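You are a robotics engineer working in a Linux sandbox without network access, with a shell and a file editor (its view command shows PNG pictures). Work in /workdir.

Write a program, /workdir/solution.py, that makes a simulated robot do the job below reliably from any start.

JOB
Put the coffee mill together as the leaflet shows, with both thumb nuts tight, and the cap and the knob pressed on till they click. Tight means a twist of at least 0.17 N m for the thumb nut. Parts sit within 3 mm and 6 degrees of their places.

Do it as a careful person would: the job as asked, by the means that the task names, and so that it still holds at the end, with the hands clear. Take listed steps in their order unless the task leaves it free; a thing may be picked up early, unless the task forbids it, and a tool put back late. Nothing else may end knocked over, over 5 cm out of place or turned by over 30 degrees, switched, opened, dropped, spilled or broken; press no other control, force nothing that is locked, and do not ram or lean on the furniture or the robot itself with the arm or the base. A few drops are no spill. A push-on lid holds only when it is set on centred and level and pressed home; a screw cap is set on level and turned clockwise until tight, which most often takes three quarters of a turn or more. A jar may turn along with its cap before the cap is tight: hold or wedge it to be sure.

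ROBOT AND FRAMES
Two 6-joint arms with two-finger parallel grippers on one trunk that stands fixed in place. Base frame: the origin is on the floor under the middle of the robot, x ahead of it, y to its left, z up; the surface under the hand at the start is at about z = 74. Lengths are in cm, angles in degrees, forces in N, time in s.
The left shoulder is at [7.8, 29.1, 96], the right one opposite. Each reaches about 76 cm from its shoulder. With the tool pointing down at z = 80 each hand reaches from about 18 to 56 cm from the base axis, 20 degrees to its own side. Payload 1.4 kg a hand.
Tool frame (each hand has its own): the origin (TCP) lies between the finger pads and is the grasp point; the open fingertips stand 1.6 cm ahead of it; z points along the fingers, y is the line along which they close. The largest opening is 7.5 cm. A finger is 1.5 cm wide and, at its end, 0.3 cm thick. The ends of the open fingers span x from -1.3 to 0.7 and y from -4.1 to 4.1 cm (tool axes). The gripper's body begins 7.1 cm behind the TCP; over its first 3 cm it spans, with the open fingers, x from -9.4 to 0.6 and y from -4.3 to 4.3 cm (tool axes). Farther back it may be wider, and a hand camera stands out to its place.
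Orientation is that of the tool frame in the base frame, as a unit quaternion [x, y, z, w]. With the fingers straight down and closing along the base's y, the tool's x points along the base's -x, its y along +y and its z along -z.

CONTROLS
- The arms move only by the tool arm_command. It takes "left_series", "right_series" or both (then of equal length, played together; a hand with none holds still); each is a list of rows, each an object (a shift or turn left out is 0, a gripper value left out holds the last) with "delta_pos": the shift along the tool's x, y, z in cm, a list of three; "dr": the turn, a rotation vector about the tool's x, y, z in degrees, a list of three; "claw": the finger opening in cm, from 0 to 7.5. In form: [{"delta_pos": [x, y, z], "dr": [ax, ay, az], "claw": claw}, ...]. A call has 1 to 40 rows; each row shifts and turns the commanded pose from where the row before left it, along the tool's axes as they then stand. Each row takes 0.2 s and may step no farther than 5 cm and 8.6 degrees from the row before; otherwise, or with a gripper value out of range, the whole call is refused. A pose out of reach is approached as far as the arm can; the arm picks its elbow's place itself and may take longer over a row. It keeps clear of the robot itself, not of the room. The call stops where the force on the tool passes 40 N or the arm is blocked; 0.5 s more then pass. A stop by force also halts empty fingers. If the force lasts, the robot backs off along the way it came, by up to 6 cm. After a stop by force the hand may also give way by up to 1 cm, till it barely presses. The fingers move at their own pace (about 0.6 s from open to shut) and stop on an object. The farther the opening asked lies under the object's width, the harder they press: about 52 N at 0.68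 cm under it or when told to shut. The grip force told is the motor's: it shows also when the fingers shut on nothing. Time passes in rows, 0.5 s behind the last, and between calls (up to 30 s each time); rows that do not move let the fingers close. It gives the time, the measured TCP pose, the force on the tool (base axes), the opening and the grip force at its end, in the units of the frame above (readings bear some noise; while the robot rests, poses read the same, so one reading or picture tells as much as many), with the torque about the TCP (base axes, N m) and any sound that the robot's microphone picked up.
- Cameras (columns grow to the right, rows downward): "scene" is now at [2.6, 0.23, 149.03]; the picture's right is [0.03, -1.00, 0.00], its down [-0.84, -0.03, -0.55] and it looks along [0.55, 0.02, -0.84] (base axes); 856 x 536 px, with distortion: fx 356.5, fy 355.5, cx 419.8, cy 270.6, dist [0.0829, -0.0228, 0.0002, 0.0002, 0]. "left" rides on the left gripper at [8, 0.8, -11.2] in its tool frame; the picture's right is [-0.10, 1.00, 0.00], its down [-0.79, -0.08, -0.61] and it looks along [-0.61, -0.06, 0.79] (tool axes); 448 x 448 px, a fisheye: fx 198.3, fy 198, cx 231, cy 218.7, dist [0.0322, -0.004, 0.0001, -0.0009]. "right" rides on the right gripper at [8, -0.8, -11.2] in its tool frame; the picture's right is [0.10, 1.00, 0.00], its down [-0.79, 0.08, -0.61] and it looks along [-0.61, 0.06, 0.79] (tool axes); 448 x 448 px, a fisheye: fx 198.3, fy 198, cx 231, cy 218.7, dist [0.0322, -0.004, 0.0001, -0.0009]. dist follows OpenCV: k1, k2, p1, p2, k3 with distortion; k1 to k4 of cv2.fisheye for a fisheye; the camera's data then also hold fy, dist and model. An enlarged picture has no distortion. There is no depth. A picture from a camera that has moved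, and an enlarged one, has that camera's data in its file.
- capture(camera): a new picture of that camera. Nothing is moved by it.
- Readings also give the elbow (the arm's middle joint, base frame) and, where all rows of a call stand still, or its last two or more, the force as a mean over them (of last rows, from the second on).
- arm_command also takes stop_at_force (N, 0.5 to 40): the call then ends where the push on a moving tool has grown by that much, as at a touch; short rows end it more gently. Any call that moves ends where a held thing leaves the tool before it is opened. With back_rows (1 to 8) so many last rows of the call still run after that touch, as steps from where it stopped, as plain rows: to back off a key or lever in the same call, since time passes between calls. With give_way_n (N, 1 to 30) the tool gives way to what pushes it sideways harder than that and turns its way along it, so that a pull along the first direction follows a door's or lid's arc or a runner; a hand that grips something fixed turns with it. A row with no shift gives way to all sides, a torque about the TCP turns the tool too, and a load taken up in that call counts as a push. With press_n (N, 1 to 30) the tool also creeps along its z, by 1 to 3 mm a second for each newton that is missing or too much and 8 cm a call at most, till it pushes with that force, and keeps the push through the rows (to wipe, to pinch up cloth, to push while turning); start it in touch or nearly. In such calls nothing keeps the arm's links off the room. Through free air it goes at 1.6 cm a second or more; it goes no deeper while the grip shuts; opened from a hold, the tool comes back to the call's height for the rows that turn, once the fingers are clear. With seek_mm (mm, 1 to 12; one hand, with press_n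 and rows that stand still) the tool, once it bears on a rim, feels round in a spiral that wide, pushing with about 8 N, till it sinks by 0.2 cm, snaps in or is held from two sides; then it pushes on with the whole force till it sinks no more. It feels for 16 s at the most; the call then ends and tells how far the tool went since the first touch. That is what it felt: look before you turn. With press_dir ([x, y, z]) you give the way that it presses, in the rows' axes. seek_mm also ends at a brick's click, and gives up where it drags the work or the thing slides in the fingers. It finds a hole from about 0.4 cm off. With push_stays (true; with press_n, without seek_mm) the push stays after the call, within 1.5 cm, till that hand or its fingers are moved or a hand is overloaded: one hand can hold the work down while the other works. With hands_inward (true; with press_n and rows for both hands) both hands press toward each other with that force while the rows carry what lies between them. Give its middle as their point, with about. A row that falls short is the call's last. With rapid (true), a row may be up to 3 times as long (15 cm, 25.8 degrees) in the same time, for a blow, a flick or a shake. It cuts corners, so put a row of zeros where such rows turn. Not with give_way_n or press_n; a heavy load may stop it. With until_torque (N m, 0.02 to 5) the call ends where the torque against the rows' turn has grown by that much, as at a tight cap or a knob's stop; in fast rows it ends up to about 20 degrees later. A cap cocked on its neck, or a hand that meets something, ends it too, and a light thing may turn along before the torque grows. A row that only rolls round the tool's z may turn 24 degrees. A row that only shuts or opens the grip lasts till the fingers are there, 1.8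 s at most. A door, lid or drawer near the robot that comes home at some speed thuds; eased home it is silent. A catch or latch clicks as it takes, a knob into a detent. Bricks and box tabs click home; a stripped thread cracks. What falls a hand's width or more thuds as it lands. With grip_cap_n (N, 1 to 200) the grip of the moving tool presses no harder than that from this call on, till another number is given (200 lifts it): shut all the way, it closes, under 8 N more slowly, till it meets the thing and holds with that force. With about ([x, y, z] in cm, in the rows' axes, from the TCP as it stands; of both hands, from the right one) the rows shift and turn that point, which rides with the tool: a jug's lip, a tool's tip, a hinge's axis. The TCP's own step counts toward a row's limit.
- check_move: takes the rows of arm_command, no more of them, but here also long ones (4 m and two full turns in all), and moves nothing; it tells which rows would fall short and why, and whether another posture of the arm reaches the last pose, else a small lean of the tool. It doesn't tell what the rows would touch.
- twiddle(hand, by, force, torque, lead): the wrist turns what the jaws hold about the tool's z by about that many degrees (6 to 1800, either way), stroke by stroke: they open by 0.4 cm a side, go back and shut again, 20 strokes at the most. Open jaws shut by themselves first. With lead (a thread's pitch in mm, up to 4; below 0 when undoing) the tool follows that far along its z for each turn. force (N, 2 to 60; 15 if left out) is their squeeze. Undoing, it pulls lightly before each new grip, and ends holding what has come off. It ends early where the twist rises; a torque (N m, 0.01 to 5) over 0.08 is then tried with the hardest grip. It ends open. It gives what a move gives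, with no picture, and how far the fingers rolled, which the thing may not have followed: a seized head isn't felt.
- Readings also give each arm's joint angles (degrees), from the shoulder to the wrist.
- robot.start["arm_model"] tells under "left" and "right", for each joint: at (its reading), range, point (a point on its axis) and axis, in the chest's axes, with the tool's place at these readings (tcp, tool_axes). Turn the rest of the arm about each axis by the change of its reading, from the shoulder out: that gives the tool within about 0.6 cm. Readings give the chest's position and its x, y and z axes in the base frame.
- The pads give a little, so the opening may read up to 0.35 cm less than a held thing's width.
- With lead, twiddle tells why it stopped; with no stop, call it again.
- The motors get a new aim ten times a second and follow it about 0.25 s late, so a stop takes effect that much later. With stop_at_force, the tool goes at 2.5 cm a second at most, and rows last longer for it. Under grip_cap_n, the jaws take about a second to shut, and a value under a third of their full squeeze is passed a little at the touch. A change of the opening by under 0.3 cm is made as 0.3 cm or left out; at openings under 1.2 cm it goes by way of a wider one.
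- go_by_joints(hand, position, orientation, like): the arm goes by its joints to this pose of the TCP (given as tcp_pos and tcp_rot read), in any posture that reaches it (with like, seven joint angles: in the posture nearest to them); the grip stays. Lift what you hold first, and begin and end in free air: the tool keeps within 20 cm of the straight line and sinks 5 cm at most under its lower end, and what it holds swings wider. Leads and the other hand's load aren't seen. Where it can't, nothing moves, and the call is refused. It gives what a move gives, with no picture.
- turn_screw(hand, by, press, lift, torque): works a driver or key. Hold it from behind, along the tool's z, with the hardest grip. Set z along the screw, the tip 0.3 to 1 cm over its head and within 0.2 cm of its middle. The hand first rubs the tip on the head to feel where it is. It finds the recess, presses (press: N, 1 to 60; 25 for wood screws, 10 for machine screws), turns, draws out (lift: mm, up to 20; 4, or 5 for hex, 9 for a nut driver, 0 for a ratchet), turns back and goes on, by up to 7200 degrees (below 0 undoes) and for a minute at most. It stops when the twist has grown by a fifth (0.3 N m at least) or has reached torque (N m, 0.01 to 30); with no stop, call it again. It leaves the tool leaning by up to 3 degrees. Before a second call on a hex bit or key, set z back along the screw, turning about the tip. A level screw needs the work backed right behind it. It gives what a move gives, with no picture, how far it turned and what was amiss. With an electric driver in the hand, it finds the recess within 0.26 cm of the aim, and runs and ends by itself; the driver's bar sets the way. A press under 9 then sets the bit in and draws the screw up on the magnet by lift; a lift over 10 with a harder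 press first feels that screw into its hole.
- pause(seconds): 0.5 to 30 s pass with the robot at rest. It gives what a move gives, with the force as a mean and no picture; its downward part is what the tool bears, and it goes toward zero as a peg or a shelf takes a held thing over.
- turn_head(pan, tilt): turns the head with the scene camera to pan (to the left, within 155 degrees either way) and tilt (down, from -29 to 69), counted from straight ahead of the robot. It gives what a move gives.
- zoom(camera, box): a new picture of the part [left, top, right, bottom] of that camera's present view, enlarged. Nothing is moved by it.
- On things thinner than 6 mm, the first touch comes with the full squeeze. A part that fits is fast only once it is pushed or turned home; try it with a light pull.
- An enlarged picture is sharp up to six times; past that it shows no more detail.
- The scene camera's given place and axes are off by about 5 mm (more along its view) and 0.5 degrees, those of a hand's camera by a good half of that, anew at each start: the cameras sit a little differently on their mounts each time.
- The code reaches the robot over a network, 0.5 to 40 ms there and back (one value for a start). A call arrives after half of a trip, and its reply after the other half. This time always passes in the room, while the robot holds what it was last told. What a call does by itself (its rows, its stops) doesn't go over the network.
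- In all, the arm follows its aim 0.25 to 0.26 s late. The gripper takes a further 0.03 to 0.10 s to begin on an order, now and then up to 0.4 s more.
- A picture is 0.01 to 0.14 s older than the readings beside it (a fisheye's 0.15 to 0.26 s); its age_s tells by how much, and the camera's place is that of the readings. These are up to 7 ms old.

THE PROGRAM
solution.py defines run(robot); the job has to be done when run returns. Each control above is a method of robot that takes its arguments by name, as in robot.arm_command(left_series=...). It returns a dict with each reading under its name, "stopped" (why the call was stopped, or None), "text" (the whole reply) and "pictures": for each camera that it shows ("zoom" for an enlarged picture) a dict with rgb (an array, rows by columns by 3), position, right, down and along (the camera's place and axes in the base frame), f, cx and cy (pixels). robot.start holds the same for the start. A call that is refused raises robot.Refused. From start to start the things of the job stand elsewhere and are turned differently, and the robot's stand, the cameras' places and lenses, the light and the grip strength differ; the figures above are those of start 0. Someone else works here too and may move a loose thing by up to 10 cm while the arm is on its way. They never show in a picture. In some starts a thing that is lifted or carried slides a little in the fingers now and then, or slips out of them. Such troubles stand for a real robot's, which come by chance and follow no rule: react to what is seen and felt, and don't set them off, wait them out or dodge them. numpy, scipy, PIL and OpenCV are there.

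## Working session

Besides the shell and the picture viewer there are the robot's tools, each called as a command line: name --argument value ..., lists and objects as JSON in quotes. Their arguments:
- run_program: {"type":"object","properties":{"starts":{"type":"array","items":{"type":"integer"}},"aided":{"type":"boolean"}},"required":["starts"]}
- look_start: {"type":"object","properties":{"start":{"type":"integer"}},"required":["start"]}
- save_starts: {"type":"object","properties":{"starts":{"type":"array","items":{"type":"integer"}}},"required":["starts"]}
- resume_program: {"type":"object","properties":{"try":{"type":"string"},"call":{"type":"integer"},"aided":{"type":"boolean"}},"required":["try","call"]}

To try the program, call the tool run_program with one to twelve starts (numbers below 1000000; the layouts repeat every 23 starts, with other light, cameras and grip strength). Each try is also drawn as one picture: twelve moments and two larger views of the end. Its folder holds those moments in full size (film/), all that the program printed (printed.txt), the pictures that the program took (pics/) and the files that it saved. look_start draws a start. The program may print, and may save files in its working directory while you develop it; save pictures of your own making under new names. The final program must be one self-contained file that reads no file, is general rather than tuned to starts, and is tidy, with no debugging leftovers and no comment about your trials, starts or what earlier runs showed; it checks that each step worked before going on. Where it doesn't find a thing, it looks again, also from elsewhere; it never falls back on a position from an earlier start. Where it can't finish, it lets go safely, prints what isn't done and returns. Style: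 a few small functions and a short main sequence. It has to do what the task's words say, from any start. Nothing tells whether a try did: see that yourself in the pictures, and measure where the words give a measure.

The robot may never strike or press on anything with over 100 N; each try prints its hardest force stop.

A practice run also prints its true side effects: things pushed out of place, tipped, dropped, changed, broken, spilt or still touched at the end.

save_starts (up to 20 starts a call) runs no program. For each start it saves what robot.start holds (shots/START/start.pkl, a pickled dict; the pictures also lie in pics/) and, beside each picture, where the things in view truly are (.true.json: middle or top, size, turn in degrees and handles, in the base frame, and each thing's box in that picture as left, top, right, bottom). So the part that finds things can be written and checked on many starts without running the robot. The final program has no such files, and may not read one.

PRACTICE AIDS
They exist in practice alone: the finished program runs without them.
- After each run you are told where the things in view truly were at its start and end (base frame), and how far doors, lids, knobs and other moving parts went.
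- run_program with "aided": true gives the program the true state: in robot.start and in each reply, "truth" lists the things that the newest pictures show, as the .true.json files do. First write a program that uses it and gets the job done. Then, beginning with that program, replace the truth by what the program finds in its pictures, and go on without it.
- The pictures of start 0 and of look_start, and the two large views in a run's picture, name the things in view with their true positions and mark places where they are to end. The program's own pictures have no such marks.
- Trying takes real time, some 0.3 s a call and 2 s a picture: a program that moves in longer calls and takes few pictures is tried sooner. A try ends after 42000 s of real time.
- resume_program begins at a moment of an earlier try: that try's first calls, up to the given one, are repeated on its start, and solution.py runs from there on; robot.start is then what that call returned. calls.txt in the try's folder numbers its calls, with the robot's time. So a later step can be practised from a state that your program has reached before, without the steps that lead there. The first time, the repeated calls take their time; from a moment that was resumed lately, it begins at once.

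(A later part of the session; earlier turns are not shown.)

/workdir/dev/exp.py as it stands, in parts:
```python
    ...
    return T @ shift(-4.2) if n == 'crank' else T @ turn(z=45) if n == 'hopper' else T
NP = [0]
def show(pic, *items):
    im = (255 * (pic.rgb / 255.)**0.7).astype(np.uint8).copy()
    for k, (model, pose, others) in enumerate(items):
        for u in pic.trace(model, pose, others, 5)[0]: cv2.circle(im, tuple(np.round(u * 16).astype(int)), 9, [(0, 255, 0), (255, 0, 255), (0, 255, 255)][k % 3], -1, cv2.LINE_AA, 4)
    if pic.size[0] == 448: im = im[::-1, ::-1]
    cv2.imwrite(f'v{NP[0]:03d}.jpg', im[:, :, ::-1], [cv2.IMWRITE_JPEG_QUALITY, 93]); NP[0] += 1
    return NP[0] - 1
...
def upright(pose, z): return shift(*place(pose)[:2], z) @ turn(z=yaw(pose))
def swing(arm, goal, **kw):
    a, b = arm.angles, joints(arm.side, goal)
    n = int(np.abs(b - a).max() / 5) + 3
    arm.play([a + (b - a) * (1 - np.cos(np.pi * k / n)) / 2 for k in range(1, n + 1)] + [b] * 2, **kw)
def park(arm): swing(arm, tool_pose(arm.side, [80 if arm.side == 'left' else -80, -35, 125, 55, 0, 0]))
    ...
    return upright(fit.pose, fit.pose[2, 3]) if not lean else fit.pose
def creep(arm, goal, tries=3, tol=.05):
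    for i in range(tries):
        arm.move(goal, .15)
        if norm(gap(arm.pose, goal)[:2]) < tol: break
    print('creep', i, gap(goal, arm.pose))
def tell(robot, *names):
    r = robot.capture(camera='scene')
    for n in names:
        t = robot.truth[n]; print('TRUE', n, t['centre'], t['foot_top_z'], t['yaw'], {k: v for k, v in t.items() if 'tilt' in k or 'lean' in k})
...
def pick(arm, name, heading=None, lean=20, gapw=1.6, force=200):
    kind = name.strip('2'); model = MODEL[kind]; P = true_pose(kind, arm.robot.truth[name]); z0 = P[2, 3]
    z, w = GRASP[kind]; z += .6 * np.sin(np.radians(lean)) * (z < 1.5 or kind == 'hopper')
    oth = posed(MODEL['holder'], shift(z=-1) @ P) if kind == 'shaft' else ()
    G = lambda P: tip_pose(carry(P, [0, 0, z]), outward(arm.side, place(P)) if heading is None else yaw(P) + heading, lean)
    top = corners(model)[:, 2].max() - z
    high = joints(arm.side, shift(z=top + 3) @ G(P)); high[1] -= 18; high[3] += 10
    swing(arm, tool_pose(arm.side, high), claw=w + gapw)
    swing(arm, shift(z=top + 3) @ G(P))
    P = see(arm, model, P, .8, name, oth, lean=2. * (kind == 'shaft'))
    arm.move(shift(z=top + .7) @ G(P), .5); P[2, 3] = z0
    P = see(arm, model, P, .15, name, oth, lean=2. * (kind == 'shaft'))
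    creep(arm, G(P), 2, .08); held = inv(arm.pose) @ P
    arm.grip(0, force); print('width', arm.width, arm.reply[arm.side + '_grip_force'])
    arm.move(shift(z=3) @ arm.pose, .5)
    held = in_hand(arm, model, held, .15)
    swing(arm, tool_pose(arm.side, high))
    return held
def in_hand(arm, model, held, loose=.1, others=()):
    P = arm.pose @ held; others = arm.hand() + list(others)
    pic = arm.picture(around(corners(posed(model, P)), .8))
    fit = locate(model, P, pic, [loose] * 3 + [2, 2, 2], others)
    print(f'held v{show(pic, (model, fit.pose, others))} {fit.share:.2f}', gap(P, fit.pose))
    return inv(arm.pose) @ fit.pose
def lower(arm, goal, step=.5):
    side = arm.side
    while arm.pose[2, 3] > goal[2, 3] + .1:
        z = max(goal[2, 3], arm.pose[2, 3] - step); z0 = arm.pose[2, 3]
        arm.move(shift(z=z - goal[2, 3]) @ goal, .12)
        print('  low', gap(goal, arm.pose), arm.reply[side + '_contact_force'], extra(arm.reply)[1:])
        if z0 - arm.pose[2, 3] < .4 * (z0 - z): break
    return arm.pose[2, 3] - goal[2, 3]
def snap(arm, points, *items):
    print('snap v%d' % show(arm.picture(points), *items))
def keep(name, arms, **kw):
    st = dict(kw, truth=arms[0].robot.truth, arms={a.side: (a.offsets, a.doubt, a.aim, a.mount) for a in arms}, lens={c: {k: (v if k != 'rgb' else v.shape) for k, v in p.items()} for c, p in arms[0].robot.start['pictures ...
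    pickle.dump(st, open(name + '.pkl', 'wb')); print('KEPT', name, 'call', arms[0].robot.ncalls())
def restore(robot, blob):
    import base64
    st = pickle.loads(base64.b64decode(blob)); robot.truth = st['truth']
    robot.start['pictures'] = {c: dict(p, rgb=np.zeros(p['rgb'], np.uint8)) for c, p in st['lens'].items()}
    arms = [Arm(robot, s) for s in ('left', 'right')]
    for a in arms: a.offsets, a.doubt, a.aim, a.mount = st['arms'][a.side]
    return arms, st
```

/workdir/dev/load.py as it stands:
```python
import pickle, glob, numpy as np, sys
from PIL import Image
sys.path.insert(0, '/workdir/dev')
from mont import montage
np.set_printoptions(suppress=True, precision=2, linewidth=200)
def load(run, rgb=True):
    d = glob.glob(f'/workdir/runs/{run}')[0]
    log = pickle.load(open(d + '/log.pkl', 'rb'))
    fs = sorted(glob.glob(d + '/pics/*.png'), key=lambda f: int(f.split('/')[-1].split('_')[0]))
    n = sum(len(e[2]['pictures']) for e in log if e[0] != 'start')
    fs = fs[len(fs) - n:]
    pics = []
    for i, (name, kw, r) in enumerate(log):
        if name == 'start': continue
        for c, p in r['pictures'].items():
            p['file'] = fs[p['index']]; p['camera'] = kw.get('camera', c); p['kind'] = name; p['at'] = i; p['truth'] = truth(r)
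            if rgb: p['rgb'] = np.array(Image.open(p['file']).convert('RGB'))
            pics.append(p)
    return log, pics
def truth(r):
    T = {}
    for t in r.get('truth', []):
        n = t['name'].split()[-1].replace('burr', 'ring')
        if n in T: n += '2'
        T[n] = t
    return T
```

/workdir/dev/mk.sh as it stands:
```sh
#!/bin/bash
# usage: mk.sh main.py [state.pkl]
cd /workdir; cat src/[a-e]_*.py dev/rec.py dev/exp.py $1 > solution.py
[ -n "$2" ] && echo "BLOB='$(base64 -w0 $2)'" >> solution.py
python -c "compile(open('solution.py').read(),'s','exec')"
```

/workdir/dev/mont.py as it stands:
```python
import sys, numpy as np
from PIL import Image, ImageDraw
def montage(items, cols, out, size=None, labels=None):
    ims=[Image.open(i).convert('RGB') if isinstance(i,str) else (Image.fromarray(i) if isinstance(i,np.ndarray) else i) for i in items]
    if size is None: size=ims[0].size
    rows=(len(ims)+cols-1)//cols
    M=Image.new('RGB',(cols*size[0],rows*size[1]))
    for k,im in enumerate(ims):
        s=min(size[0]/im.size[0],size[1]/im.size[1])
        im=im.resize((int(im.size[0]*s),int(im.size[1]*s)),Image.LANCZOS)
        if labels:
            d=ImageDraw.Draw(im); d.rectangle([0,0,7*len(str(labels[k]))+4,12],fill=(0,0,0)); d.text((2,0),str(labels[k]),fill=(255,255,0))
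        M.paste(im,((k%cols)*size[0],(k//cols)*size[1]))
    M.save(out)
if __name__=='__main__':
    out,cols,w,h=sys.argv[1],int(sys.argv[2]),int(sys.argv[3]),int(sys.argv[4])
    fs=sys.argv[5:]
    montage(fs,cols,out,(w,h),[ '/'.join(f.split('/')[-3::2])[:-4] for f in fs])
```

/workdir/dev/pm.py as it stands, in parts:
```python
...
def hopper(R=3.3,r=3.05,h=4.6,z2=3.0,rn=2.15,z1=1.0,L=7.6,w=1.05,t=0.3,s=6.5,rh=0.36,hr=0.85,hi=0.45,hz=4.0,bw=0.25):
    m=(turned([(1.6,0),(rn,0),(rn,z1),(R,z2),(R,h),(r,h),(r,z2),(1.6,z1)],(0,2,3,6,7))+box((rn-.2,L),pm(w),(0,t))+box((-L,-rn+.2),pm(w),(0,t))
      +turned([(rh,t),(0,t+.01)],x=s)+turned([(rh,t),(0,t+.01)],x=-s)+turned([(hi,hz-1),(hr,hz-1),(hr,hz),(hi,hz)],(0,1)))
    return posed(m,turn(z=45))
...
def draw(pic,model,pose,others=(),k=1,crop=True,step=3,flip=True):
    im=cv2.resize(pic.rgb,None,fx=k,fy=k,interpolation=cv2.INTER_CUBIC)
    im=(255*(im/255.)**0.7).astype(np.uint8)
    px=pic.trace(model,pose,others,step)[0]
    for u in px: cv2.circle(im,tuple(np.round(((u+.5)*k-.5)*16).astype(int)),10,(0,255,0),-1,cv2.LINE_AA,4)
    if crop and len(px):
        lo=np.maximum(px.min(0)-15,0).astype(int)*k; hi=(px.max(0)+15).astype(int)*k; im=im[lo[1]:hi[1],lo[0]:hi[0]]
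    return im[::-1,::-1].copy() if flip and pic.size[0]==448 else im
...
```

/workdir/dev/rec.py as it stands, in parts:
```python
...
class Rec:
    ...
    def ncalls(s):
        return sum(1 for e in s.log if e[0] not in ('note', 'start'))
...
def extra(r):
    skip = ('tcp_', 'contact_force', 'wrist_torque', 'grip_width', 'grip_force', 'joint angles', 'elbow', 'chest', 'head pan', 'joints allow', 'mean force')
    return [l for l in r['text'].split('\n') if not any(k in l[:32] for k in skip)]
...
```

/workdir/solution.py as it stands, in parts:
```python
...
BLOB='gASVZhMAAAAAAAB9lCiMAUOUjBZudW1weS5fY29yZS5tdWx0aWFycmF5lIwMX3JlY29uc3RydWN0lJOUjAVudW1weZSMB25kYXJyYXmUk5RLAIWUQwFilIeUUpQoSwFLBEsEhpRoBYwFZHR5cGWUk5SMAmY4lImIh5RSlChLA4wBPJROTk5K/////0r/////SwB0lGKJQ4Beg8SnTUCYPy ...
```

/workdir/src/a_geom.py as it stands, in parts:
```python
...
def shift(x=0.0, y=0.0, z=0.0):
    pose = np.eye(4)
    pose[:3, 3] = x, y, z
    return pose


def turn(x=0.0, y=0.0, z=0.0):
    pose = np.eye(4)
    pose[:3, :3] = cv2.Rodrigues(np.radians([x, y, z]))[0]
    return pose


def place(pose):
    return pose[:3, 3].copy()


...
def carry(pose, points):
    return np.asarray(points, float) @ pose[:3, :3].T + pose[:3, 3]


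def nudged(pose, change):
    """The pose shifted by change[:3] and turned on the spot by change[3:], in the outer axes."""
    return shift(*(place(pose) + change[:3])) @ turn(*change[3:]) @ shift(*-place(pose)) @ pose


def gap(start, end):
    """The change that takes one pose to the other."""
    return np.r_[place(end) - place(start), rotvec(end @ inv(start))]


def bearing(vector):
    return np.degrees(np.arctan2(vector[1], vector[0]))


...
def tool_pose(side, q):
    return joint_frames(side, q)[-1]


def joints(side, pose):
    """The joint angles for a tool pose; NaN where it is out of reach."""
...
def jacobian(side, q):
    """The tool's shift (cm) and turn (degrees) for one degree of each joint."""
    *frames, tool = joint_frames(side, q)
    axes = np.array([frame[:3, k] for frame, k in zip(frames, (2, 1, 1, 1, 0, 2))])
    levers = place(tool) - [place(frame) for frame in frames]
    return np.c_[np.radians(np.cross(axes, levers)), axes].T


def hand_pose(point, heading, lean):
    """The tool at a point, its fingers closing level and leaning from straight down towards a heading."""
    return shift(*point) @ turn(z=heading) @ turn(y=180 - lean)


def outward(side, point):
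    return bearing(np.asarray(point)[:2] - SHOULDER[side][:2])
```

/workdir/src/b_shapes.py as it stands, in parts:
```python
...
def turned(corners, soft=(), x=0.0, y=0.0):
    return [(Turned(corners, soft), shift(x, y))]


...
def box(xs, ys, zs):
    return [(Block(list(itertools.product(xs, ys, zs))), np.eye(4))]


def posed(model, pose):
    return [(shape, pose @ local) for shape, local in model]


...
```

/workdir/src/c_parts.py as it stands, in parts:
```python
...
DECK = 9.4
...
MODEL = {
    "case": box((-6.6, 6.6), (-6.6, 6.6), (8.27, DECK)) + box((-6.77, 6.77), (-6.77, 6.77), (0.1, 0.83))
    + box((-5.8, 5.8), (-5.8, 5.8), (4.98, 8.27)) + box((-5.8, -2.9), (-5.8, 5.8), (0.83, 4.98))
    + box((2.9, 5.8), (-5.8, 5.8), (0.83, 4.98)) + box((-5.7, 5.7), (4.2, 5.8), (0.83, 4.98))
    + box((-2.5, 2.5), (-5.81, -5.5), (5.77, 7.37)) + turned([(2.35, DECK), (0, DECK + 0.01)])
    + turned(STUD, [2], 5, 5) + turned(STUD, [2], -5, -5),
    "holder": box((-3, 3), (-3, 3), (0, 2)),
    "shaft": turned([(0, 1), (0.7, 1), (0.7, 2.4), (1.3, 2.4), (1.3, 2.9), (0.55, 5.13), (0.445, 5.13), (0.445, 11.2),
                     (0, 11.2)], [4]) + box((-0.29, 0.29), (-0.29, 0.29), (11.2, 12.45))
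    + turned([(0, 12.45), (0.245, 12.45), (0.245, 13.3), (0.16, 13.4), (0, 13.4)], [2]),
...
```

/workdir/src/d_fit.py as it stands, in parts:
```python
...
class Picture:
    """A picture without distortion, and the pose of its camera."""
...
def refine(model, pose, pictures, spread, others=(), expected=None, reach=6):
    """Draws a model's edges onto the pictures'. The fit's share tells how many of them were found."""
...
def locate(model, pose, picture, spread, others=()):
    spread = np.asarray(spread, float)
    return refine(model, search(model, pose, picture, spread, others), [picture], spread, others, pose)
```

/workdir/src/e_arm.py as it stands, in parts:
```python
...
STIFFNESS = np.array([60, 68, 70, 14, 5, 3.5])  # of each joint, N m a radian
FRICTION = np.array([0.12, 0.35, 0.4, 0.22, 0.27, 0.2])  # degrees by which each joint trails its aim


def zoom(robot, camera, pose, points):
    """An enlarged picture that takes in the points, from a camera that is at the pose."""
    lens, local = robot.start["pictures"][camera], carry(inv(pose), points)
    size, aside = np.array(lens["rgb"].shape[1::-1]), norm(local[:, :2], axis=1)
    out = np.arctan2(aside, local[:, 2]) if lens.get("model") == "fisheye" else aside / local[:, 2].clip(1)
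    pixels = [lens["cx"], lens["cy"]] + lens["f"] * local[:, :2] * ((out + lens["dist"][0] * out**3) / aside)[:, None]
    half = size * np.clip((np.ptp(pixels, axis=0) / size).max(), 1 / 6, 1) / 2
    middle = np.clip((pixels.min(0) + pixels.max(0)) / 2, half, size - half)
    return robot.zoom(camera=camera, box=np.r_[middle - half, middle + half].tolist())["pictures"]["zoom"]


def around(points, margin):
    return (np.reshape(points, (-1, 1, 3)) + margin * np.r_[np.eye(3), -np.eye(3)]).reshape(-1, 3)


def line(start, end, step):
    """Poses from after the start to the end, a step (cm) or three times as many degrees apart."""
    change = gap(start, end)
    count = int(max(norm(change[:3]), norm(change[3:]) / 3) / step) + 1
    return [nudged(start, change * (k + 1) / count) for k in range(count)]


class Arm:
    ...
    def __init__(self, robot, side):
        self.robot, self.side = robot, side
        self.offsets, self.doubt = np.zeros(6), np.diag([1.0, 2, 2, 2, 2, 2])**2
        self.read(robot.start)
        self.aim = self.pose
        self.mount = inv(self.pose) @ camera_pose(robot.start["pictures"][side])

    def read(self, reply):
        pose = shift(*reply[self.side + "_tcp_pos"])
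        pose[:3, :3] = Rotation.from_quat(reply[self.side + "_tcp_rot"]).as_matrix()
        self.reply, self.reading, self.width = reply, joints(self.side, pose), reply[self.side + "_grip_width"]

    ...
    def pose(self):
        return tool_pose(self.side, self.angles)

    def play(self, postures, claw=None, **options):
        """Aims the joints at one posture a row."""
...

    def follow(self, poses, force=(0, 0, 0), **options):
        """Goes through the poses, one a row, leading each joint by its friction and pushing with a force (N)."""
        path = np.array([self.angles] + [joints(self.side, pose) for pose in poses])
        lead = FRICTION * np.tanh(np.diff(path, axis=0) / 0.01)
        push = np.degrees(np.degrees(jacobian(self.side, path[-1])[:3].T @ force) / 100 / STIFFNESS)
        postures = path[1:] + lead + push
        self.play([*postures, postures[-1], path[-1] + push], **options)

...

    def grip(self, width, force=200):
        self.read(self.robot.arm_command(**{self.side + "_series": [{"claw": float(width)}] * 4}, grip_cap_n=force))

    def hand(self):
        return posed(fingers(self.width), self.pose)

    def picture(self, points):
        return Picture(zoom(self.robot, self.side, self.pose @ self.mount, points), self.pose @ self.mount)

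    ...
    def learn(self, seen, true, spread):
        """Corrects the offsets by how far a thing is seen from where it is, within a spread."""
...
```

View /workdir/tmp/m.png

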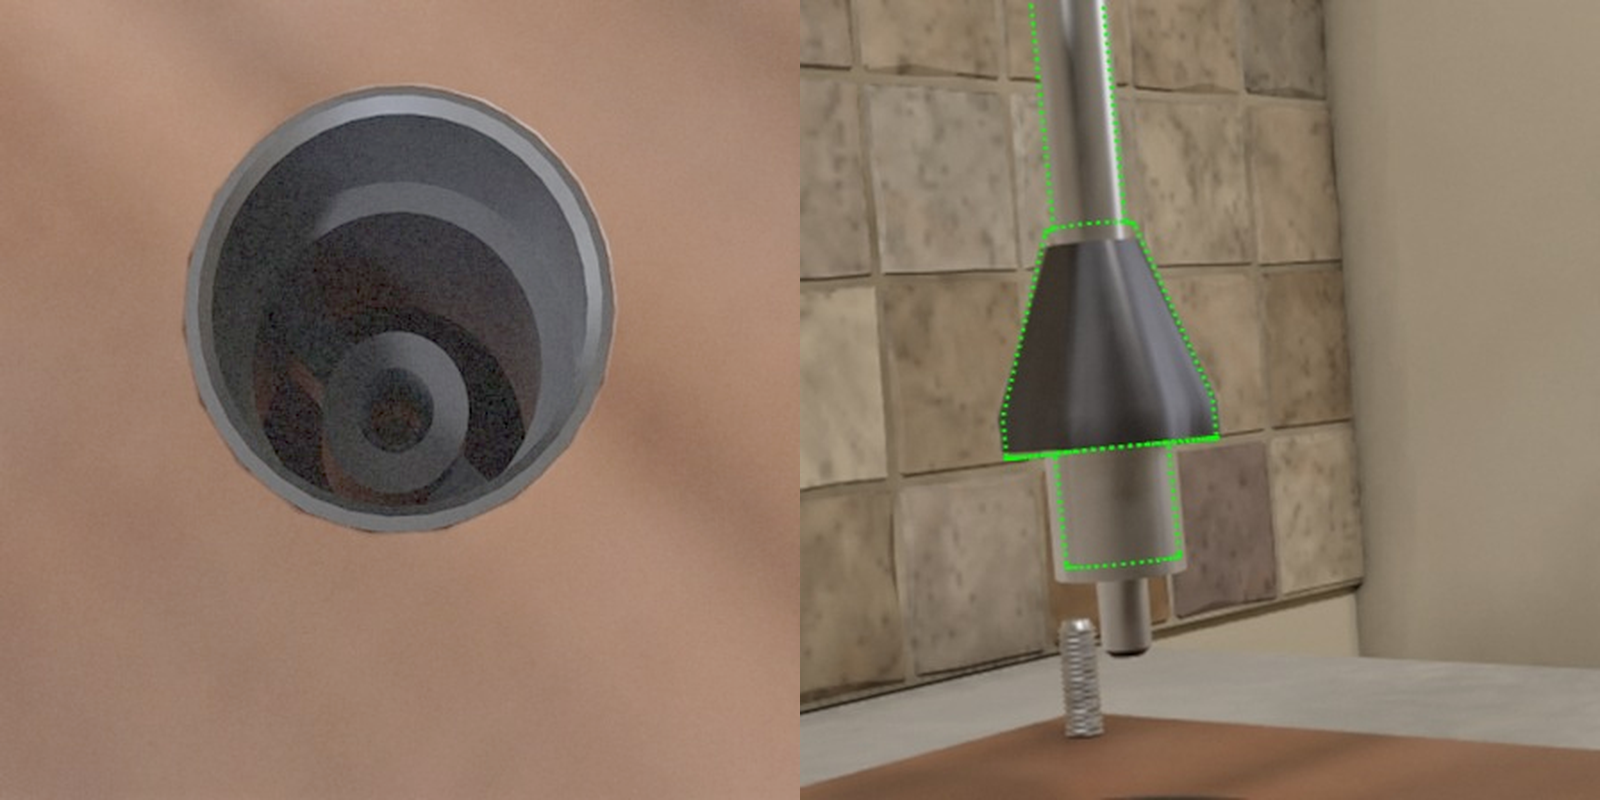

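```bash
cd /workdir; python - <<'E'
import re
s=open('src/c_parts.py').read()
s=s.replace("""turned([(0, 1), (0.7, 1), (0.7, 2.4), (1.3, 2.4), (1.3, 2.9), (0.55, 5.13), (0.445, 5.13), (0.445, 11.2),
                     (0, 11.2)], [4]) + box(""","""turned([(0, 0), (0.3, 0), (0.3, 1), (0.8, 1), (0.8, 2.6), (1.3, 2.6), (1.3, 3.05), (0.55, 5.13),
                     (0.445, 5.13), (0.445, 11.2), (0, 11.2)], [6]) + box(""")
s=s.replace("turned([(2.35, DECK), (0, DECK + 0.01)])","turned([(2.35, DECK), (0, DECK + 0.01)])")
open('src/c_parts.py','w').write(s)
s=open('src/e_arm.py').read()
s=s.replace("""FRICTION = np.array([0.12, 0.35, 0.4, 0.22, 0.27, 0.2])  # degrees by which each joint trails its aim""","""SHAKE = np.outer(np.linspace(1, 0.2, 8) * np.resize([1, -1], 8), [0.4, 1, -1.2, 0.6, 0.6, 0.7])  # frees stuck joints""")
a=s.index('def zoom('); b=s.index('def around')
s=s[:a]+'''def zoom(robot, camera, pose, points):
    """An enlarged picture that takes in the points, from a camera that is at the pose."""
    lens, local = robot.start["pictures"][camera], carry(inv(pose), points)
    size, flat = np.array(lens["rgb"].shape[1::-1]), (local[:, :2] / local[:, 2:].clip(1)).clip(-1.2, 1.2)
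    height = size[1] * max((np.ptp(flat, axis=0) / size).max(), 1 / (6 * lens["f"]))
    ends = (flat.min(0) + flat.max(0)) / 2 + [[0, -height / 2], [0, height / 2]]
    aside = norm(ends, axis=1)[:, None]
    out = np.arctan(aside) if lens.get("model") == "fisheye" else aside
    pixels = [lens["cx"], lens["cy"]] + lens["f"] * ends * (out + lens["dist"][0] * out**3) / aside
    part = np.r_[(pixels.min(0) - [8, 0]).clip(0, size - 16), (pixels.max(0) + [8, 0]).clip(16, size)]
    return robot.zoom(camera=camera, box=part.tolist())["pictures"]["zoom"]


'''+s[b:]
a=s.index('    def follow('); b=s.index('    def grip(')
s=s[:a]+'''    def posture(self, pose, force=(0, 0, 0)):
        """What to aim the joints at, to be at a pose and push there with a force (N)."""
        angles = joints(self.side, pose)
        torques = np.degrees(jacobian(self.side, angles)[:3].T @ force) / 100
        return angles + self.sag + np.degrees(torques / STIFFNESS)

    def follow(self, poses, force=(0, 0, 0), **options):
        self.play([self.posture(pose, force) for pose in poses + 2 * poses[-1:]], **options)

    def move(self, goal, step=1.0, **options):
        self.follow(line(self.pose, goal, step), **options)

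    def ease(self, goal, force=(0, 0, 0)):
        """Goes to a pose close by, with a dying shake that keeps the joints from sticking short of it."""
        way = [self.posture(pose, force) for pose in line(self.pose, goal, 0.3)]
        self.play([*way[:-1], *(way[-1] + SHAKE), *2 * way[-1:]])

    def settle(self, goal, within=0.06):
        """Goes exactly to a pose in free air, and learns on the way how the arm sags."""
        for _ in range(4):
            self.ease(goal)
            miss = gap(self.pose, goal)
            self.sag = self.sag + (joints(self.side, goal) - self.angles) * min(1, 0.4 + 3 * norm(miss[:3]))
            if norm(miss[:3] * [1, 1, 0.4]) < within:
                break

'''+s[b:]
s=s.replace("self.read(robot.start)\n","self.sag = np.zeros(6)\n        self.read(robot.start)\n")
open('src/e_arm.py','w').write(s)
s=open('dev/exp.py').read()
a=s.index('def creep('); b=s.index('def tell')
s=s[:a]+s[b:]
s=s.replace("creep(arm, G(P), 2, .08);","arm.ease(G(P)); print('at', gap(G(P), arm.pose));").replace("arm.move(shift(z=top + .7) @ G(P), .5); P[2, 3] = z0","arm.settle(shift(z=top + .7) @ G(P), .2); P[2, 3] = z0")
s=s.replace("    a, b = arm.angles, joints(arm.side, goal)","    a, b = arm.angles + arm.sag, arm.posture(goal)")
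a=s.index('def lower('); b=s.index('def snap')
s=s[:a]+'''def feel(arm, centre, twist=0):
    z0 = arm.pose[2, 3]
    for radius in (.3, .45, .6, .75):
        A = np.radians(np.arange(14) * 55.)
        arm.follow([nudged(centre, [radius * np.cos(a), radius * np.sin(a), 0, 0, 0, twist * radius * np.sin(a / 2)]) for a in A] + [centre], force=(0, 0, -3))
        print('    feel', radius, gap(centre, arm.pose), extra(arm.reply)[1:])
        if arm.pose[2, 3] < z0 - .25: return True
    return False
def lower(arm, goal, twist=0):
    while (left := arm.pose[2, 3] - goal[2, 3]) > .1:
        step = min(left + .1, .6)
        arm.ease(shift(z=left - step) @ goal); now = arm.pose[2, 3] - goal[2, 3]
        print('  low', gap(goal, arm.pose), extra(arm.reply)[1:])
        if now > .15 and left - now < step / 2 and not feel(arm, shift(z=now) @ goal, twist): break
    return arm.pose[2, 3] - goal[2, 3]
def at(arm, P, held, h=None):
    if h is None: h = outward(arm.side, place(P))
    return P @ turn(z=h - bearing(-(P @ inv(held))[:, 0])) @ inv(held)
def letgo(arm, up=5, more=1.2):
    arm.sag = np.zeros(6); P = arm.pose
    arm.follow([P] * 3, claw=arm.width + more); arm.move(shift(z=up) @ P, .7)
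def see_mill(arm, parts, C, others=()):
    others = arm.hand() + list(others); model = MODEL['case'] + [s for n, P in parts.items() for s in posed(MODEL[n.strip('2')], P)]
    pic = arm.picture(around(carry(C, [[5, 5, DECK], [-5, -5, DECK], [5, -5, DECK], [-5, 5, DECK]]), 2))
    fit = locate(model, C, pic, [.3, .3, .2, .7, .7, 1], others)
    free = refine(model, fit.pose, [pic], np.array([2, 2, 2, 5, 5, 5.]), others, reach=3)
    seen = inv(pic.pose) @ free.pose; v = show(pic, (model, free.pose, others))
    arm.learn(free.pose, upright(C, 74), [1.5, 1.5, .07, .2, .2, 9]); N = arm.pose @ arm.mount @ seen
    print(f'mill v{v} {free.share:.2f} f {pic.f:.0f}', gap(C, free.pose), gap(C, N))
    return N
'''+s[b:]
open('dev/exp.py','w').write(s)
E
cat > tmp/main.py <<'E'
def main(robot):
    (L, R), st = restore(robot, BLOB); C = st['C']; held = st['held']; parts = {}
    R.settle(at(R, C @ shift(z=DECK + .5), held), .2)
    held = in_hand(R, MODEL['shaft'], held); C = see_mill(R, parts, C, posed(MODEL['shaft'], R.pose @ held))
    R.settle(at(R, C @ shift(z=6.8), held)); tell(robot, 'shaft')
    print('left', lower(R, at(R, C @ shift(z=5.4), held))); tell(robot, 'shaft')
    letgo(R); tell(robot, 'shaft', 'case'); parts['shaft'] = shift(z=5.4)
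    swing(R, hand_pose([36, -15, 95], 30, 25))
    keep('shaft', (L, R), C=C, parts=parts)
    held = pick(R, 'ring', lean=28)
    swing(R, hand_pose([36, -15, 99], 30, 25))
    swing(R, at(R, C @ shift(z=20), held)); R.settle(at(R, C @ shift(z=19.5), held), .2)
    held = in_hand(R, MODEL['ring'], held); C = see_mill(R, {}, C, posed(MODEL['ring'], R.pose @ held))
    S = R.pose @ in_hand(R, MODEL['shaft'], inv(R.pose) @ C @ shift(z=5.4), .05, posed(MODEL['case'], C) + posed(MODEL['ring'], R.pose @ held))
    R.move(at(R, C @ shift(z=10.5), held), .6); R.settle(at(R, C @ shift(z=9.8), held))
    print('left', lower(R, at(R, C @ shift(z=8.1), held))); tell(robot, 'ring')
    letgo(R, 10); tell(robot, 'shaft', 'ring', 'case'); parts['ring'] = shift(z=7.4)
    snap(R, around(carry(C, [0, 0, 14]), 6)); park(R)
    keep('ring', (L, R), C=C, parts=parts)
    held = pick(L, 'hopper', heading=-25, lean=25)
    swing(L, hand_pose([38, 20, 100], -15, 25))
    H = lambda z: C @ shift(z=z) @ turn(z=45) @ inv(held)
    swing(L, H(20)); L.settle(H(19.3), .2)
    held = in_hand(L, MODEL['hopper'], held); C = see_mill(L, {'ring': parts['ring']}, C, posed(MODEL['hopper'], L.pose @ held))
    S = L.pose @ in_hand(L, MODEL['shaft'], inv(L.pose) @ C @ shift(z=5.4), .05, posed(MODEL['case'], C) + posed(MODEL['hopper'], L.pose @ held))
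    off = shift(*(carry(S, [0, 0, 13.4]) - carry(C, [0, 0, 18.8]))[:2]); print('off', place(off))
    L.move(off @ H(17), .5); L.settle(off @ H(16.3))
    print('left', lower(L, off @ H(12.5))); L.ease(H(11.7))
    held = in_hand(L, MODEL['hopper'], held); C = see_mill(L, {'ring': parts['ring']}, C, posed(MODEL['hopper'], L.pose @ held))
    print('left', lower(L, H(9.4))); tell(robot, 'hopper')
    letgo(L, 7, .8); tell(robot, 'shaft', 'hopper', 'case'); parts['hopper'] = shift(z=9.4) @ turn(z=45)
    snap(L, around(carry(C, [0, 0, 14]), 6)); park(L)
    keep('hopper', (L, R), C=C, parts=parts)
E
dev/mk.sh tmp/main.py runs/012_start0/held.pkl; head -3 runs/012_start0/calls.txt | cut -c1-150; sed -n '28,32p;47,50p' runs/012_start0/calls.txt | cut -c1-120
```

```text
1 0.0 s zoom
2 0.2 s zoom
3 8.0 s arm_command
28 80.9 s arm_command
29 80.9 s zoom
30 83.3 s arm_command
31 83.3 s zoom
32 85.6 s arm_command
47 130.2 s arm_command
48 131.1 s arm_command
49 132.4 s arm_command
50 133.8 s arm_command
```

```bash
cd /workdir; python - <<'E'
s=open('dev/exp.py').read()
s=s.replace("st = dict(kw, truth","st = dict(kw, call=BASE[0] + arms[0].robot.ncalls(), truth").replace("'call', arms[0].robot.ncalls())","'call', st['call'])").replace("robot.truth = st['truth']","robot.truth = st['truth']; BASE[0] = st.get('call', 48)").replace("NP = [0]","NP = [0]; BASE = [0]")
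open('dev/exp.py','w').write(s)
E
dev/mk.sh tmp/main.py runs/012_start0/held.pkl
```

```text
(no output)
```

resume_program --try "012_start0" --call 48 --aided true

```text
start 0: the program ran to its end; ended at 327 s after 89 calls; force stops 0; side effects: none; picture: runs/013_start0/film.png
truly, at the start (base frame, cm): coffee mill case middle [55.6, 2.8, 79.7], turned -83.0 degrees; burr shaft middle [58.6, -10.3, 81.7], turned -109.0 degrees; ring burr middle [43.5, -20.0, 75.4], turned -13.0 degrees; bean hopper middle [51.5, 20.0, 76.3], turned 2.0 degrees; hopper lid middle [42.6, 33.9, 74.8], turned -73.0 degrees; steel spacer middle [38.2, -31.6, 74.5], turned -56.0 degrees; mill crank middle [47.5, -32.6, 75.0], turned -61.0 degrees; grounds drawer middle [37.8, 13.1, 76.2], turned 178.0 degrees; thumb nut middle [62.9, 32.6, 74.7], turned 46.0 degrees; thumb nut middle [38.9, 24.4, 74.7], turned -173.0 degrees; shaft cap middle [51.3, -23.8, 74.9], turned -151.0 degrees; crank knob middle [50.6, -17.6, 75.7], turned -29.0 degrees; shaft holder middle [58.6, -10.3, 75.0], turned -109.0 degrees
truly, at the end (base frame, cm): coffee mill case middle [43.2, -1.9, 79.7], turned -89.0 degrees; burr shaft middle [43.2, -1.9, 86.1], turned -92.0 degrees; ring burr middle [43.2, -1.9, 83.3], turned 10.0 degrees; bean hopper middle [43.2, -2.0, 86.0], turned -89.0 degrees; hopper lid middle [42.6, 33.9, 74.8], turned -73.0 degrees; steel spacer middle [38.2, -31.6, 74.5], turned -56.0 degrees; mill crank middle [47.5, -32.6, 75.0], turned -61.0 degrees; grounds drawer middle [37.8, 13.1, 76.2], turned 178.0 degrees; thumb nut middle [62.9, 32.6, 74.7], turned 46.0 degrees; thumb nut middle [38.9, 24.4, 74.7], turned -173.0 degrees; shaft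 cap middle [51.3, -23.8, 74.9], turned -151.0 degrees; crank knob middle [50.6, -17.6, 75.7], turned -29.0 degrees
 0.09 -0.08 -0.12 -0.13 -0.16] offs [-0.04 -0.24  1.12  1.8   1.57 -0.35]
at [ 0.06  0.    0.02  0.07 -0.05 -0.02]
width 3.98 51.9
held v4 0.86 [ 0.08  0.01 -0.05  0.12 -0.21 -0.  ]
held v5 0.87 [-0.01 -0.01  0.01 -0.06  0.01 -0.  ]
mill v6 0.87 f 488 [ 0.1   0.02  0.14 -0.1  -0.01 -0.07] [-0.01 -0.05  0.03 -0.19  0.13 -0.07]
held v7 0.81 [-0.02 -0.02 -0.04  0.55 -0.4  -1.9 ]
  low [-0.06  0.    1.08  0.12  0.22  0.17] []
  low [-0.03 -0.03  0.46  0.03  0.22  0.01] []
  low [-0.06  0.   -0.04  0.26  0.16  0.19] []
left -0.04111267625567905
TRUE ring [43.2, -1.9, 83.7] [82.3, 85.1] 10.0 {'tilt': 0}
TRUE shaft [43.2, -1.9, 86.1] [79.4, 92.8] -92.0 {'tilt': 0}
TRUE ring [43.2, -1.9, 83.3] [81.9, 84.7] 10.0 {'tilt': 0}
TRUE case [43.2, -1.9, 79.7] [74.0, 85.5] -89.0 {'tilt': 0}
snap v8
KEPT ring call 96
see hopper v9 0.86 free [ 0.14  0.39 -0.34  0.4   0.18  0.04] fit [-0.14  0.39 -0.08  0.06  0.01  0.04] offs [-0.27 -0.75  1.19 -0.63 -1.3   2.44]
see hopper v10 0.89 free [ 0.06  0.05 -0.06  0.12 -0.17 -0.08] fit [-0.04  0.04 -0.02  0.02 -0.05 -0.21] offs [-0.25 -0.93  1.41 -0.65 -1.2   2.53]
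at [-0.03 -0.   -0.05  0.38 -0.05 -0.1 ]
width 1.74 52.2
held v11 0.89 [ 0.04  0.05  0.04  0.52 -0.51 -0.99]
held v12 0.89 [ 0.01  0.    0.    0.02 -0.1  -0.14]
mill v13 0.82 f 524 [ 0.45  0.63  0.64 -1.11  1.92 -0.83] [ 0.98  0.72  0.2  -0.45  1.1  -1.57]
held v14 0.68 [ 0.08  0.05 -0.02 -0.91 -2.1  -0.79]
off [-0.41  0.26  0.  ]
  low [-0.04  0.05  3.15  0.08  0.15  0.03] []
  low [-0.09 -0.06  2.57 -0.03  0.19 -0.05] []
  low [-0.05 -0.07  1.96 -0.03  0.19 -0.05] []
  low [-0.07 -0.09  1.47 -0.12  0.25 -0.07] []
  low [-0.02 -0.03  0.83  0.    0.03 -0.02] []
  low [-0.07 -0.    0.25 -0.09  0.13  0.12] []
  low [-0.05  0.   -0.09 -0.    0.07  0.14] []
left -0.08505912818446859
held v15 0.84 [ 0.    0.01 -0.    0.07 -0.06 -0.1 ]
mill v16 0.83 f 459 [ 0.14  0.04 -0.28  0.27 -1.92  0.47] [-0.11  0.12 -0.28  0.37 -1.52  0.79]
  low [-0.11  0.04  1.99 -0.16  0.28  0.21] []
  low [-0.13  0.04  1.4  -0.03  0.18 -0.02] []
  low [-0.09  0.05  0.8  -0.02  0.04  0.11] []
  low [-0.02 -0.01  0.18  0.13  0.07  0.11] []
  low [-0.03 -0.03  0.07 -0.23  0.17  0.16] []
left 0.06589557420271319
TRUE hopper [43.2, -2.0, 86.0] [83.7, 88.4] -89.0 {'tilt': 0}
TRUE shaft [43.2, -1.9, 86.1] [79.4, 92.8] -92.0 {'tilt': 0}
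TRUE hopper [43.2, -2.0, 86.0] [83.7, 88.3] -89.0 {'tilt': 0}
TRUE case [43.2, -1.9, 79.7] [74.0, 85.5] -89.0 {'tilt': 0}
snap v17
KEPT hopper call 137
real 198 cpu 5 pics 25
```

```bash
cd /workdir; head -18 runs/013_start0/printed.txt; python dev/mont.py tmp/m.png 4 448 448 runs/013_start0/v0{01,07,11,13,14,15,16,17}.jpg
```

```text
held v0 0.67 [ 0.05  0.06  0.05  0.56 -0.64  1.21]
mill v1 0.90 f 463 [-0.03  0.14  0.13  0.61 -0.5   0.28] [-0.37 -0.2  -0.01  0.2  -0.15  0.16]
TRUE shaft [43.1, -1.9, 87.7] [81.0, 94.4] -92.0 {'tilt': 1}
  low [-0.01  0.01  0.76 -0.2  -0.04  0.08] []
  low [-0.02  0.    0.18  0.02 -0.1  -0.23] []
  low [ 0.   -0.02 -0.14  0.1  -0.06 -0.1 ] []
left -0.13959109020987626
TRUE shaft [43.2, -2.0, 86.2] [79.5, 92.9] -92.0 {'tilt': 0}
TRUE shaft [43.2, -1.9, 86.1] [79.4, 92.8] -92.0 {'tilt': 0}
TRUE case [43.2, -1.9, 79.7] [74.0, 85.5] -89.0 {'tilt': 0}
KEPT shaft call 65
see ring v2 0.86 free [-1.36 -0.72 -0.22 -0.42  0.21  0.03] fit [-1.25 -0.67 -0.15 -0.19  0.04  0.06] offs [-0.03 -0.16  1.1   1.81  1.58 -0.36]
see ring v3 0.91 free [-0.04  0.08 -0.12 -0.18 -0.13 -0.02] fit [-0.03  0.09 -0.08 -0.12 -0.13 -0.16] offs [-0.04 -0.24  1.12  1.8   1.57 -0.35]
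at [ 0.06  0.    0.02  0.07 -0.05 -0.02]
width 3.98 51.9
held v4 0.86 [ 0.08  0.01 -0.05  0.12 -0.21 -0.  ]
held v5 0.87 [-0.01 -0.01  0.01 -0.06  0.01 -0.  ]
mill v6 0.87 f 488 [ 0.1   0.02  0.14 -0.1  -0.01 -0.07] [-0.01 -0.05  0.03 -0.19  0.13 -0.07]
```

View /workdir/tmp/m.png

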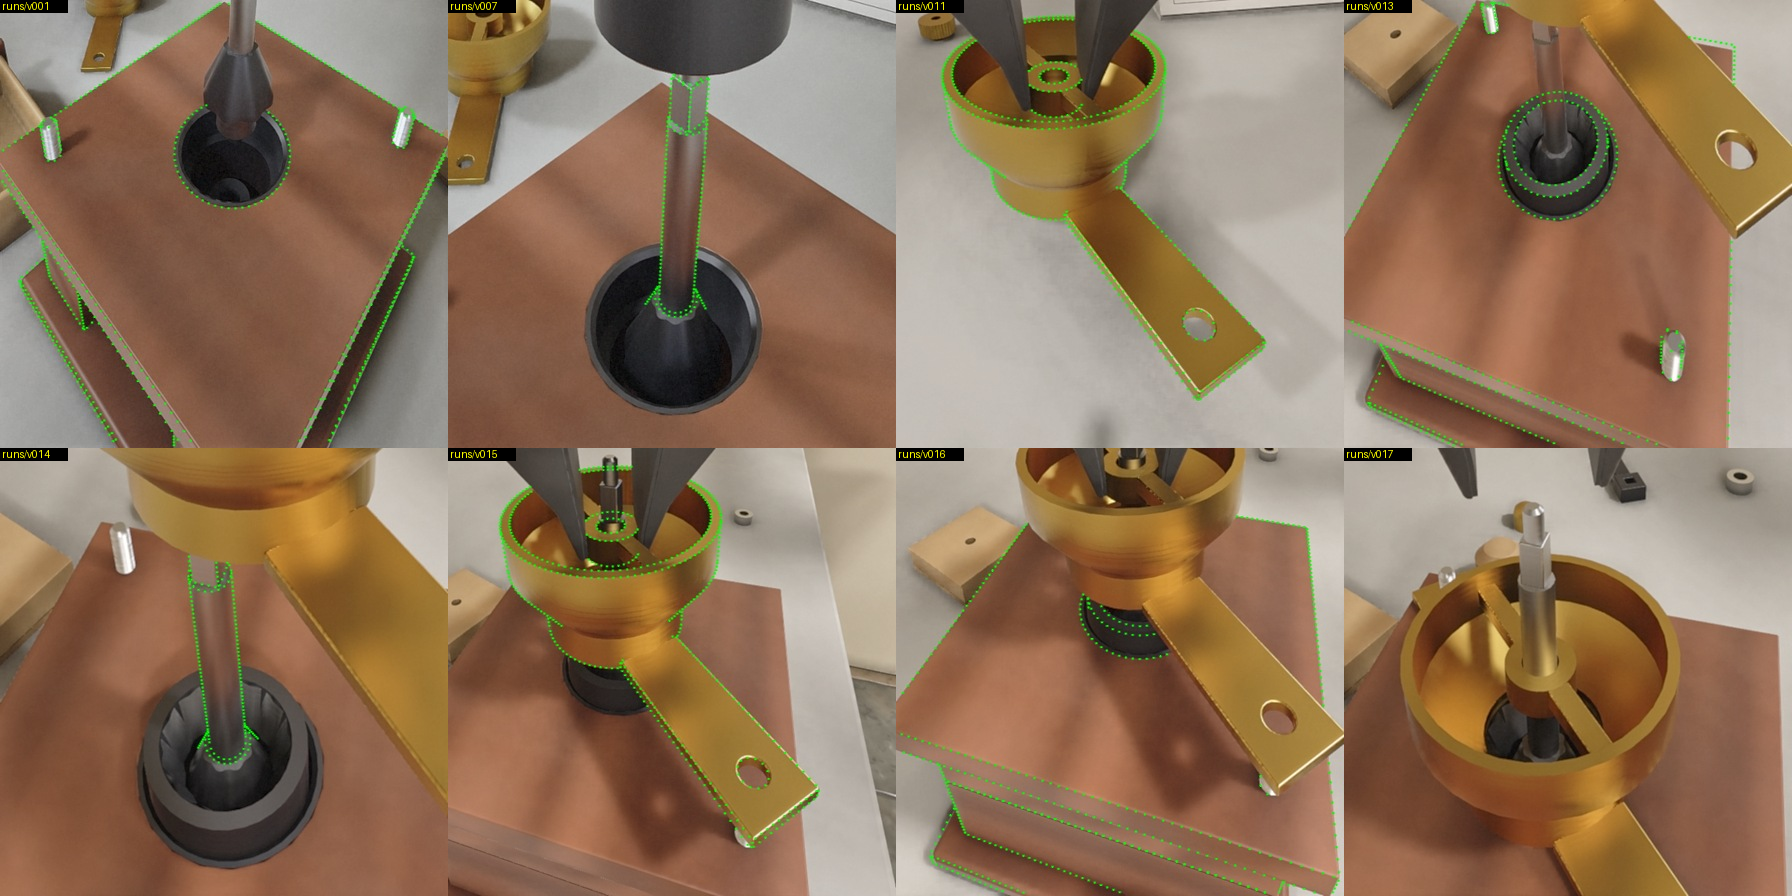

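```bash
cd /workdir
cd dev; cat > t6.py <<'E'
from pm import *
log,pics=load('012_start0'); p=pics[0]; pic=Picture(p)
rim=turned([(2.35,DECK),(0,DECK+.01)])
st=pickle.load(open('../runs/012_start0/held.pkl','rb')); off,_,_,mount=st['arms']['right']
r=log[1][2]; T=shift(*r['right_tcp_pos']); T[:3,:3]=Rotation.from_quat(r['right_tcp_rot']).as_matrix()
pic.pose=tool_pose('right',joints('right',T)+off)@mount
f=locate(rim,st['C'],pic,[.3,.3,.1,.05,.05,.05]); print(gap(st['C'],f.pose))
ims=[]
for z in (7.9,7.4,6.9):
    ims.append(draw(pic,turned([(2.07,z),(0,z+.01)]),f.pose,crop=False,step=8))
import os
print(os.listdir('../pics'), [f for f in os.listdir('../tmp') if 'png' in f], os.listdir('../runs/001_start0/pics'))
montage(ims,3,'../tmp/m.png')
E
python t6.py
```

```text
[-0.16 -0.01  0.15  0.   -0.    0.  ]
[] ['a.png', 'm.png', 'b.png'] ['011_zoom.png', '007_zoom.json', '012_zoom.json', '004_zoom.png', '008_zoom.png', '000_scene.png', '003_zoom.json', '005_zoom.png', '000_left.json', '000_left.png', '002_scene.png', '000_scene.json', '012_zoom.png', '011_zoom.json', '007_zoom.png', '010_zoom.json', '008_zoom.json', '009_zoom.png', '000_right.png', '006_zoom.json', '006_zoom.png', '004_zoom.json', '002_scene.json', '010_zoom.png', '003_zoom.png', '009_zoom.json', '005_zoom.json', '000_right.json']
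```

View /workdir/tmp/m.png

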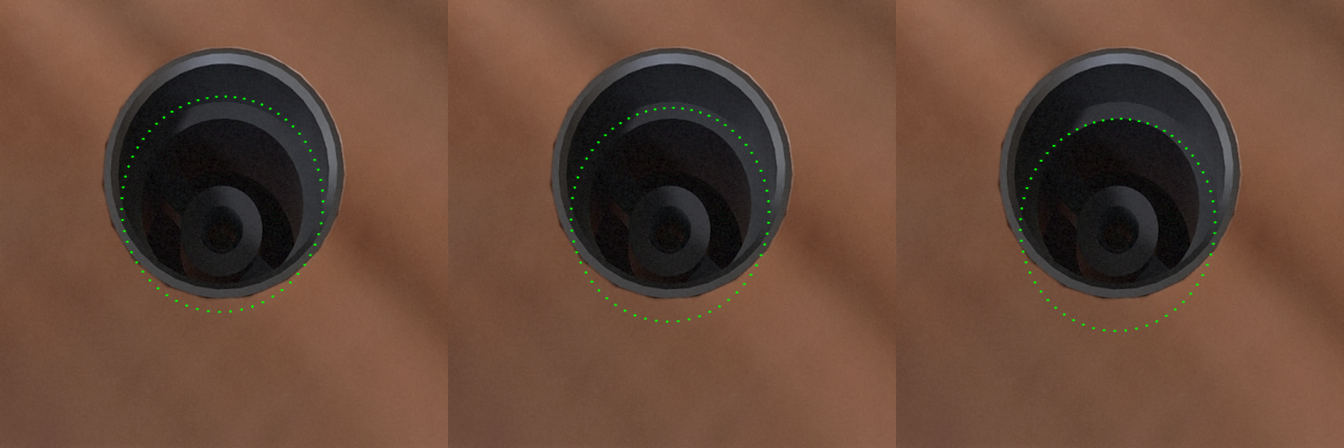

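```bash
cd /workdir
python - <<'E'
s=open('src/c_parts.py').read()
a=s.index('DECK = '); b=s.index('    "holder"')
s=s[:a]+'''DECK = 9.7
STUD = [(0, DECK), (0.285, DECK), (0.285, 11.36), (0.22, 11.5), (0, 11.5)]
MODEL = {
    "case": box((-6.6, 6.6), (-6.6, 6.6), (8.57, DECK)) + box((-6.77, 6.77), (-6.77, 6.77), (0.4, 1.13))
    + box((-5.8, 5.8), (-5.8, 5.8), (5.28, 8.57)) + box((-5.8, -2.9), (-5.8, 5.8), (1.13, 5.28))
    + box((2.9, 5.8), (-5.8, 5.8), (1.13, 5.28)) + box((-5.7, 5.7), (4.2, 5.8), (1.13, 5.28))
    + box((-2.5, 2.5), (-5.81, -5.5), (6.07, 7.67)) + turned([(2.35, DECK), (0, DECK + 0.01)])
    + turned(STUD, [2], 5, 5) + turned(STUD, [2], -5, -5),
'''+s[b:]
open('src/c_parts.py','w').write(s)
E
python -c "
import json; [print(t) for t in json.load(open('shots/0/pics/000_scene.true.json')) if 'case' in t['name'] or 'drawer' in t['name']]" 2>&1 | cut -c1-400
cat > tmp/main.py <<'E'
def nuts(robot):
    r = robot.capture(camera='scene')
    print('TRUE', [(t['centre'], t['yaw'], t['tilt']) for t in r['truth'] if ('nut' in t['name'] and t['centre'][2] > 80) or 'case' in t['name']])
def main(robot):
    (L, R), st = restore(robot, BLOB); C = st['C']; parts = dict(shaft=shift(z=5.4), hopper=shift(z=9.7) @ turn(z=45))
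    name = min(('nut', 'nut2'), key=lambda n: robot.truth[n]['centre'][0])
    held = pick(L, name, lean=0)
    N = lambda z: C @ shift(-5, -5, z)
    swing(L, hand_pose([36, 12, 91], 40, 0)); swing(L, at(L, N(13), held, 72)); L.settle(at(L, N(12.5), held, 72), .2)
    held = in_hand(L, MODEL['nut'], held); C = see_mill(L, parts, C, posed(MODEL['nut'], L.pose @ held))
    L.settle(at(L, N(11.8), held, 72)); nuts(robot)
    for z in (11.4, 11, 10.6):
        L.ease(at(L, N(z), held, 72)); print(z, gap(at(L, N(0), held, 72), L.pose), extra(L.reply)[1:])
    held = in_hand(L, MODEL['nut'], held); nuts(robot)
    z = (inv(C) @ L.pose @ held)[2, 3]
    L.follow([at(L, N(z), held, h) for h in np.linspace(72, 25, 8)], force=(0, 0, -2)); print(gap(at(L, N(0), held, 25), L.pose), L.reply['left_wrist_torque'], extra(L.reply)[1:])
    letgo(L, 4, .8); nuts(robot); swing(L, hand_pose([36, 16, 91], 30, 0)); park(L)
    G = lambda z, h: hand_pose(carry(N(z), [0, 0, .45 + 1.6]), h, 0)
    swing(R, hand_pose([28, -10, 93], 45, 10), claw=3.4); swing(R, G(z + 3.5, 60))
    C = see_mill(R, parts, C); C = see_mill(R, parts, C)
    R.settle(G(z + 1.5, 60), .15); R.ease(G(z, 60)); keep('nut', (L, R), C=C, parts=parts, z=z); h = 60
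    for k in range(9):
        R.follow([G(z, a) for a in np.linspace(h, 150, 16)]); R.grip(0, 10); h = 30
        R.follow([G(z, a) for a in np.linspace(150, h, 16)], force=(0, 0, -1)); print(k, R.width, R.reply['right_grip_force'], gap(G(0, h), R.pose), R.reply['right_wrist_torque'], extra(R.reply)[1:])
        R.follow([G(z, h)] * 2, claw=3.4)
        if k % 3 == 2:
            z = (inv(C) @ R.pose @ in_hand(R, MODEL['nut'], inv(R.pose) @ N(z), .15))[2, 3]; print('z', z); nuts(robot)
    keep('nut2', (L, R), C=C, parts=parts, z=z)
E
dev/mk.sh tmp/main.py runs/013_start0/hopper.pkl
```

```text
Traceback (most recent call last):
  File "<string>", line 2, in <module>
    import json; [print(t) for t in json.load(open('shots/0/pics/000_scene.true.json')) if 'case' in t['name'] or 'drawer' in t['name']]
                                                                                                     ~^^^^^^^^
TypeError: string indices must be integers, not 'str'
```

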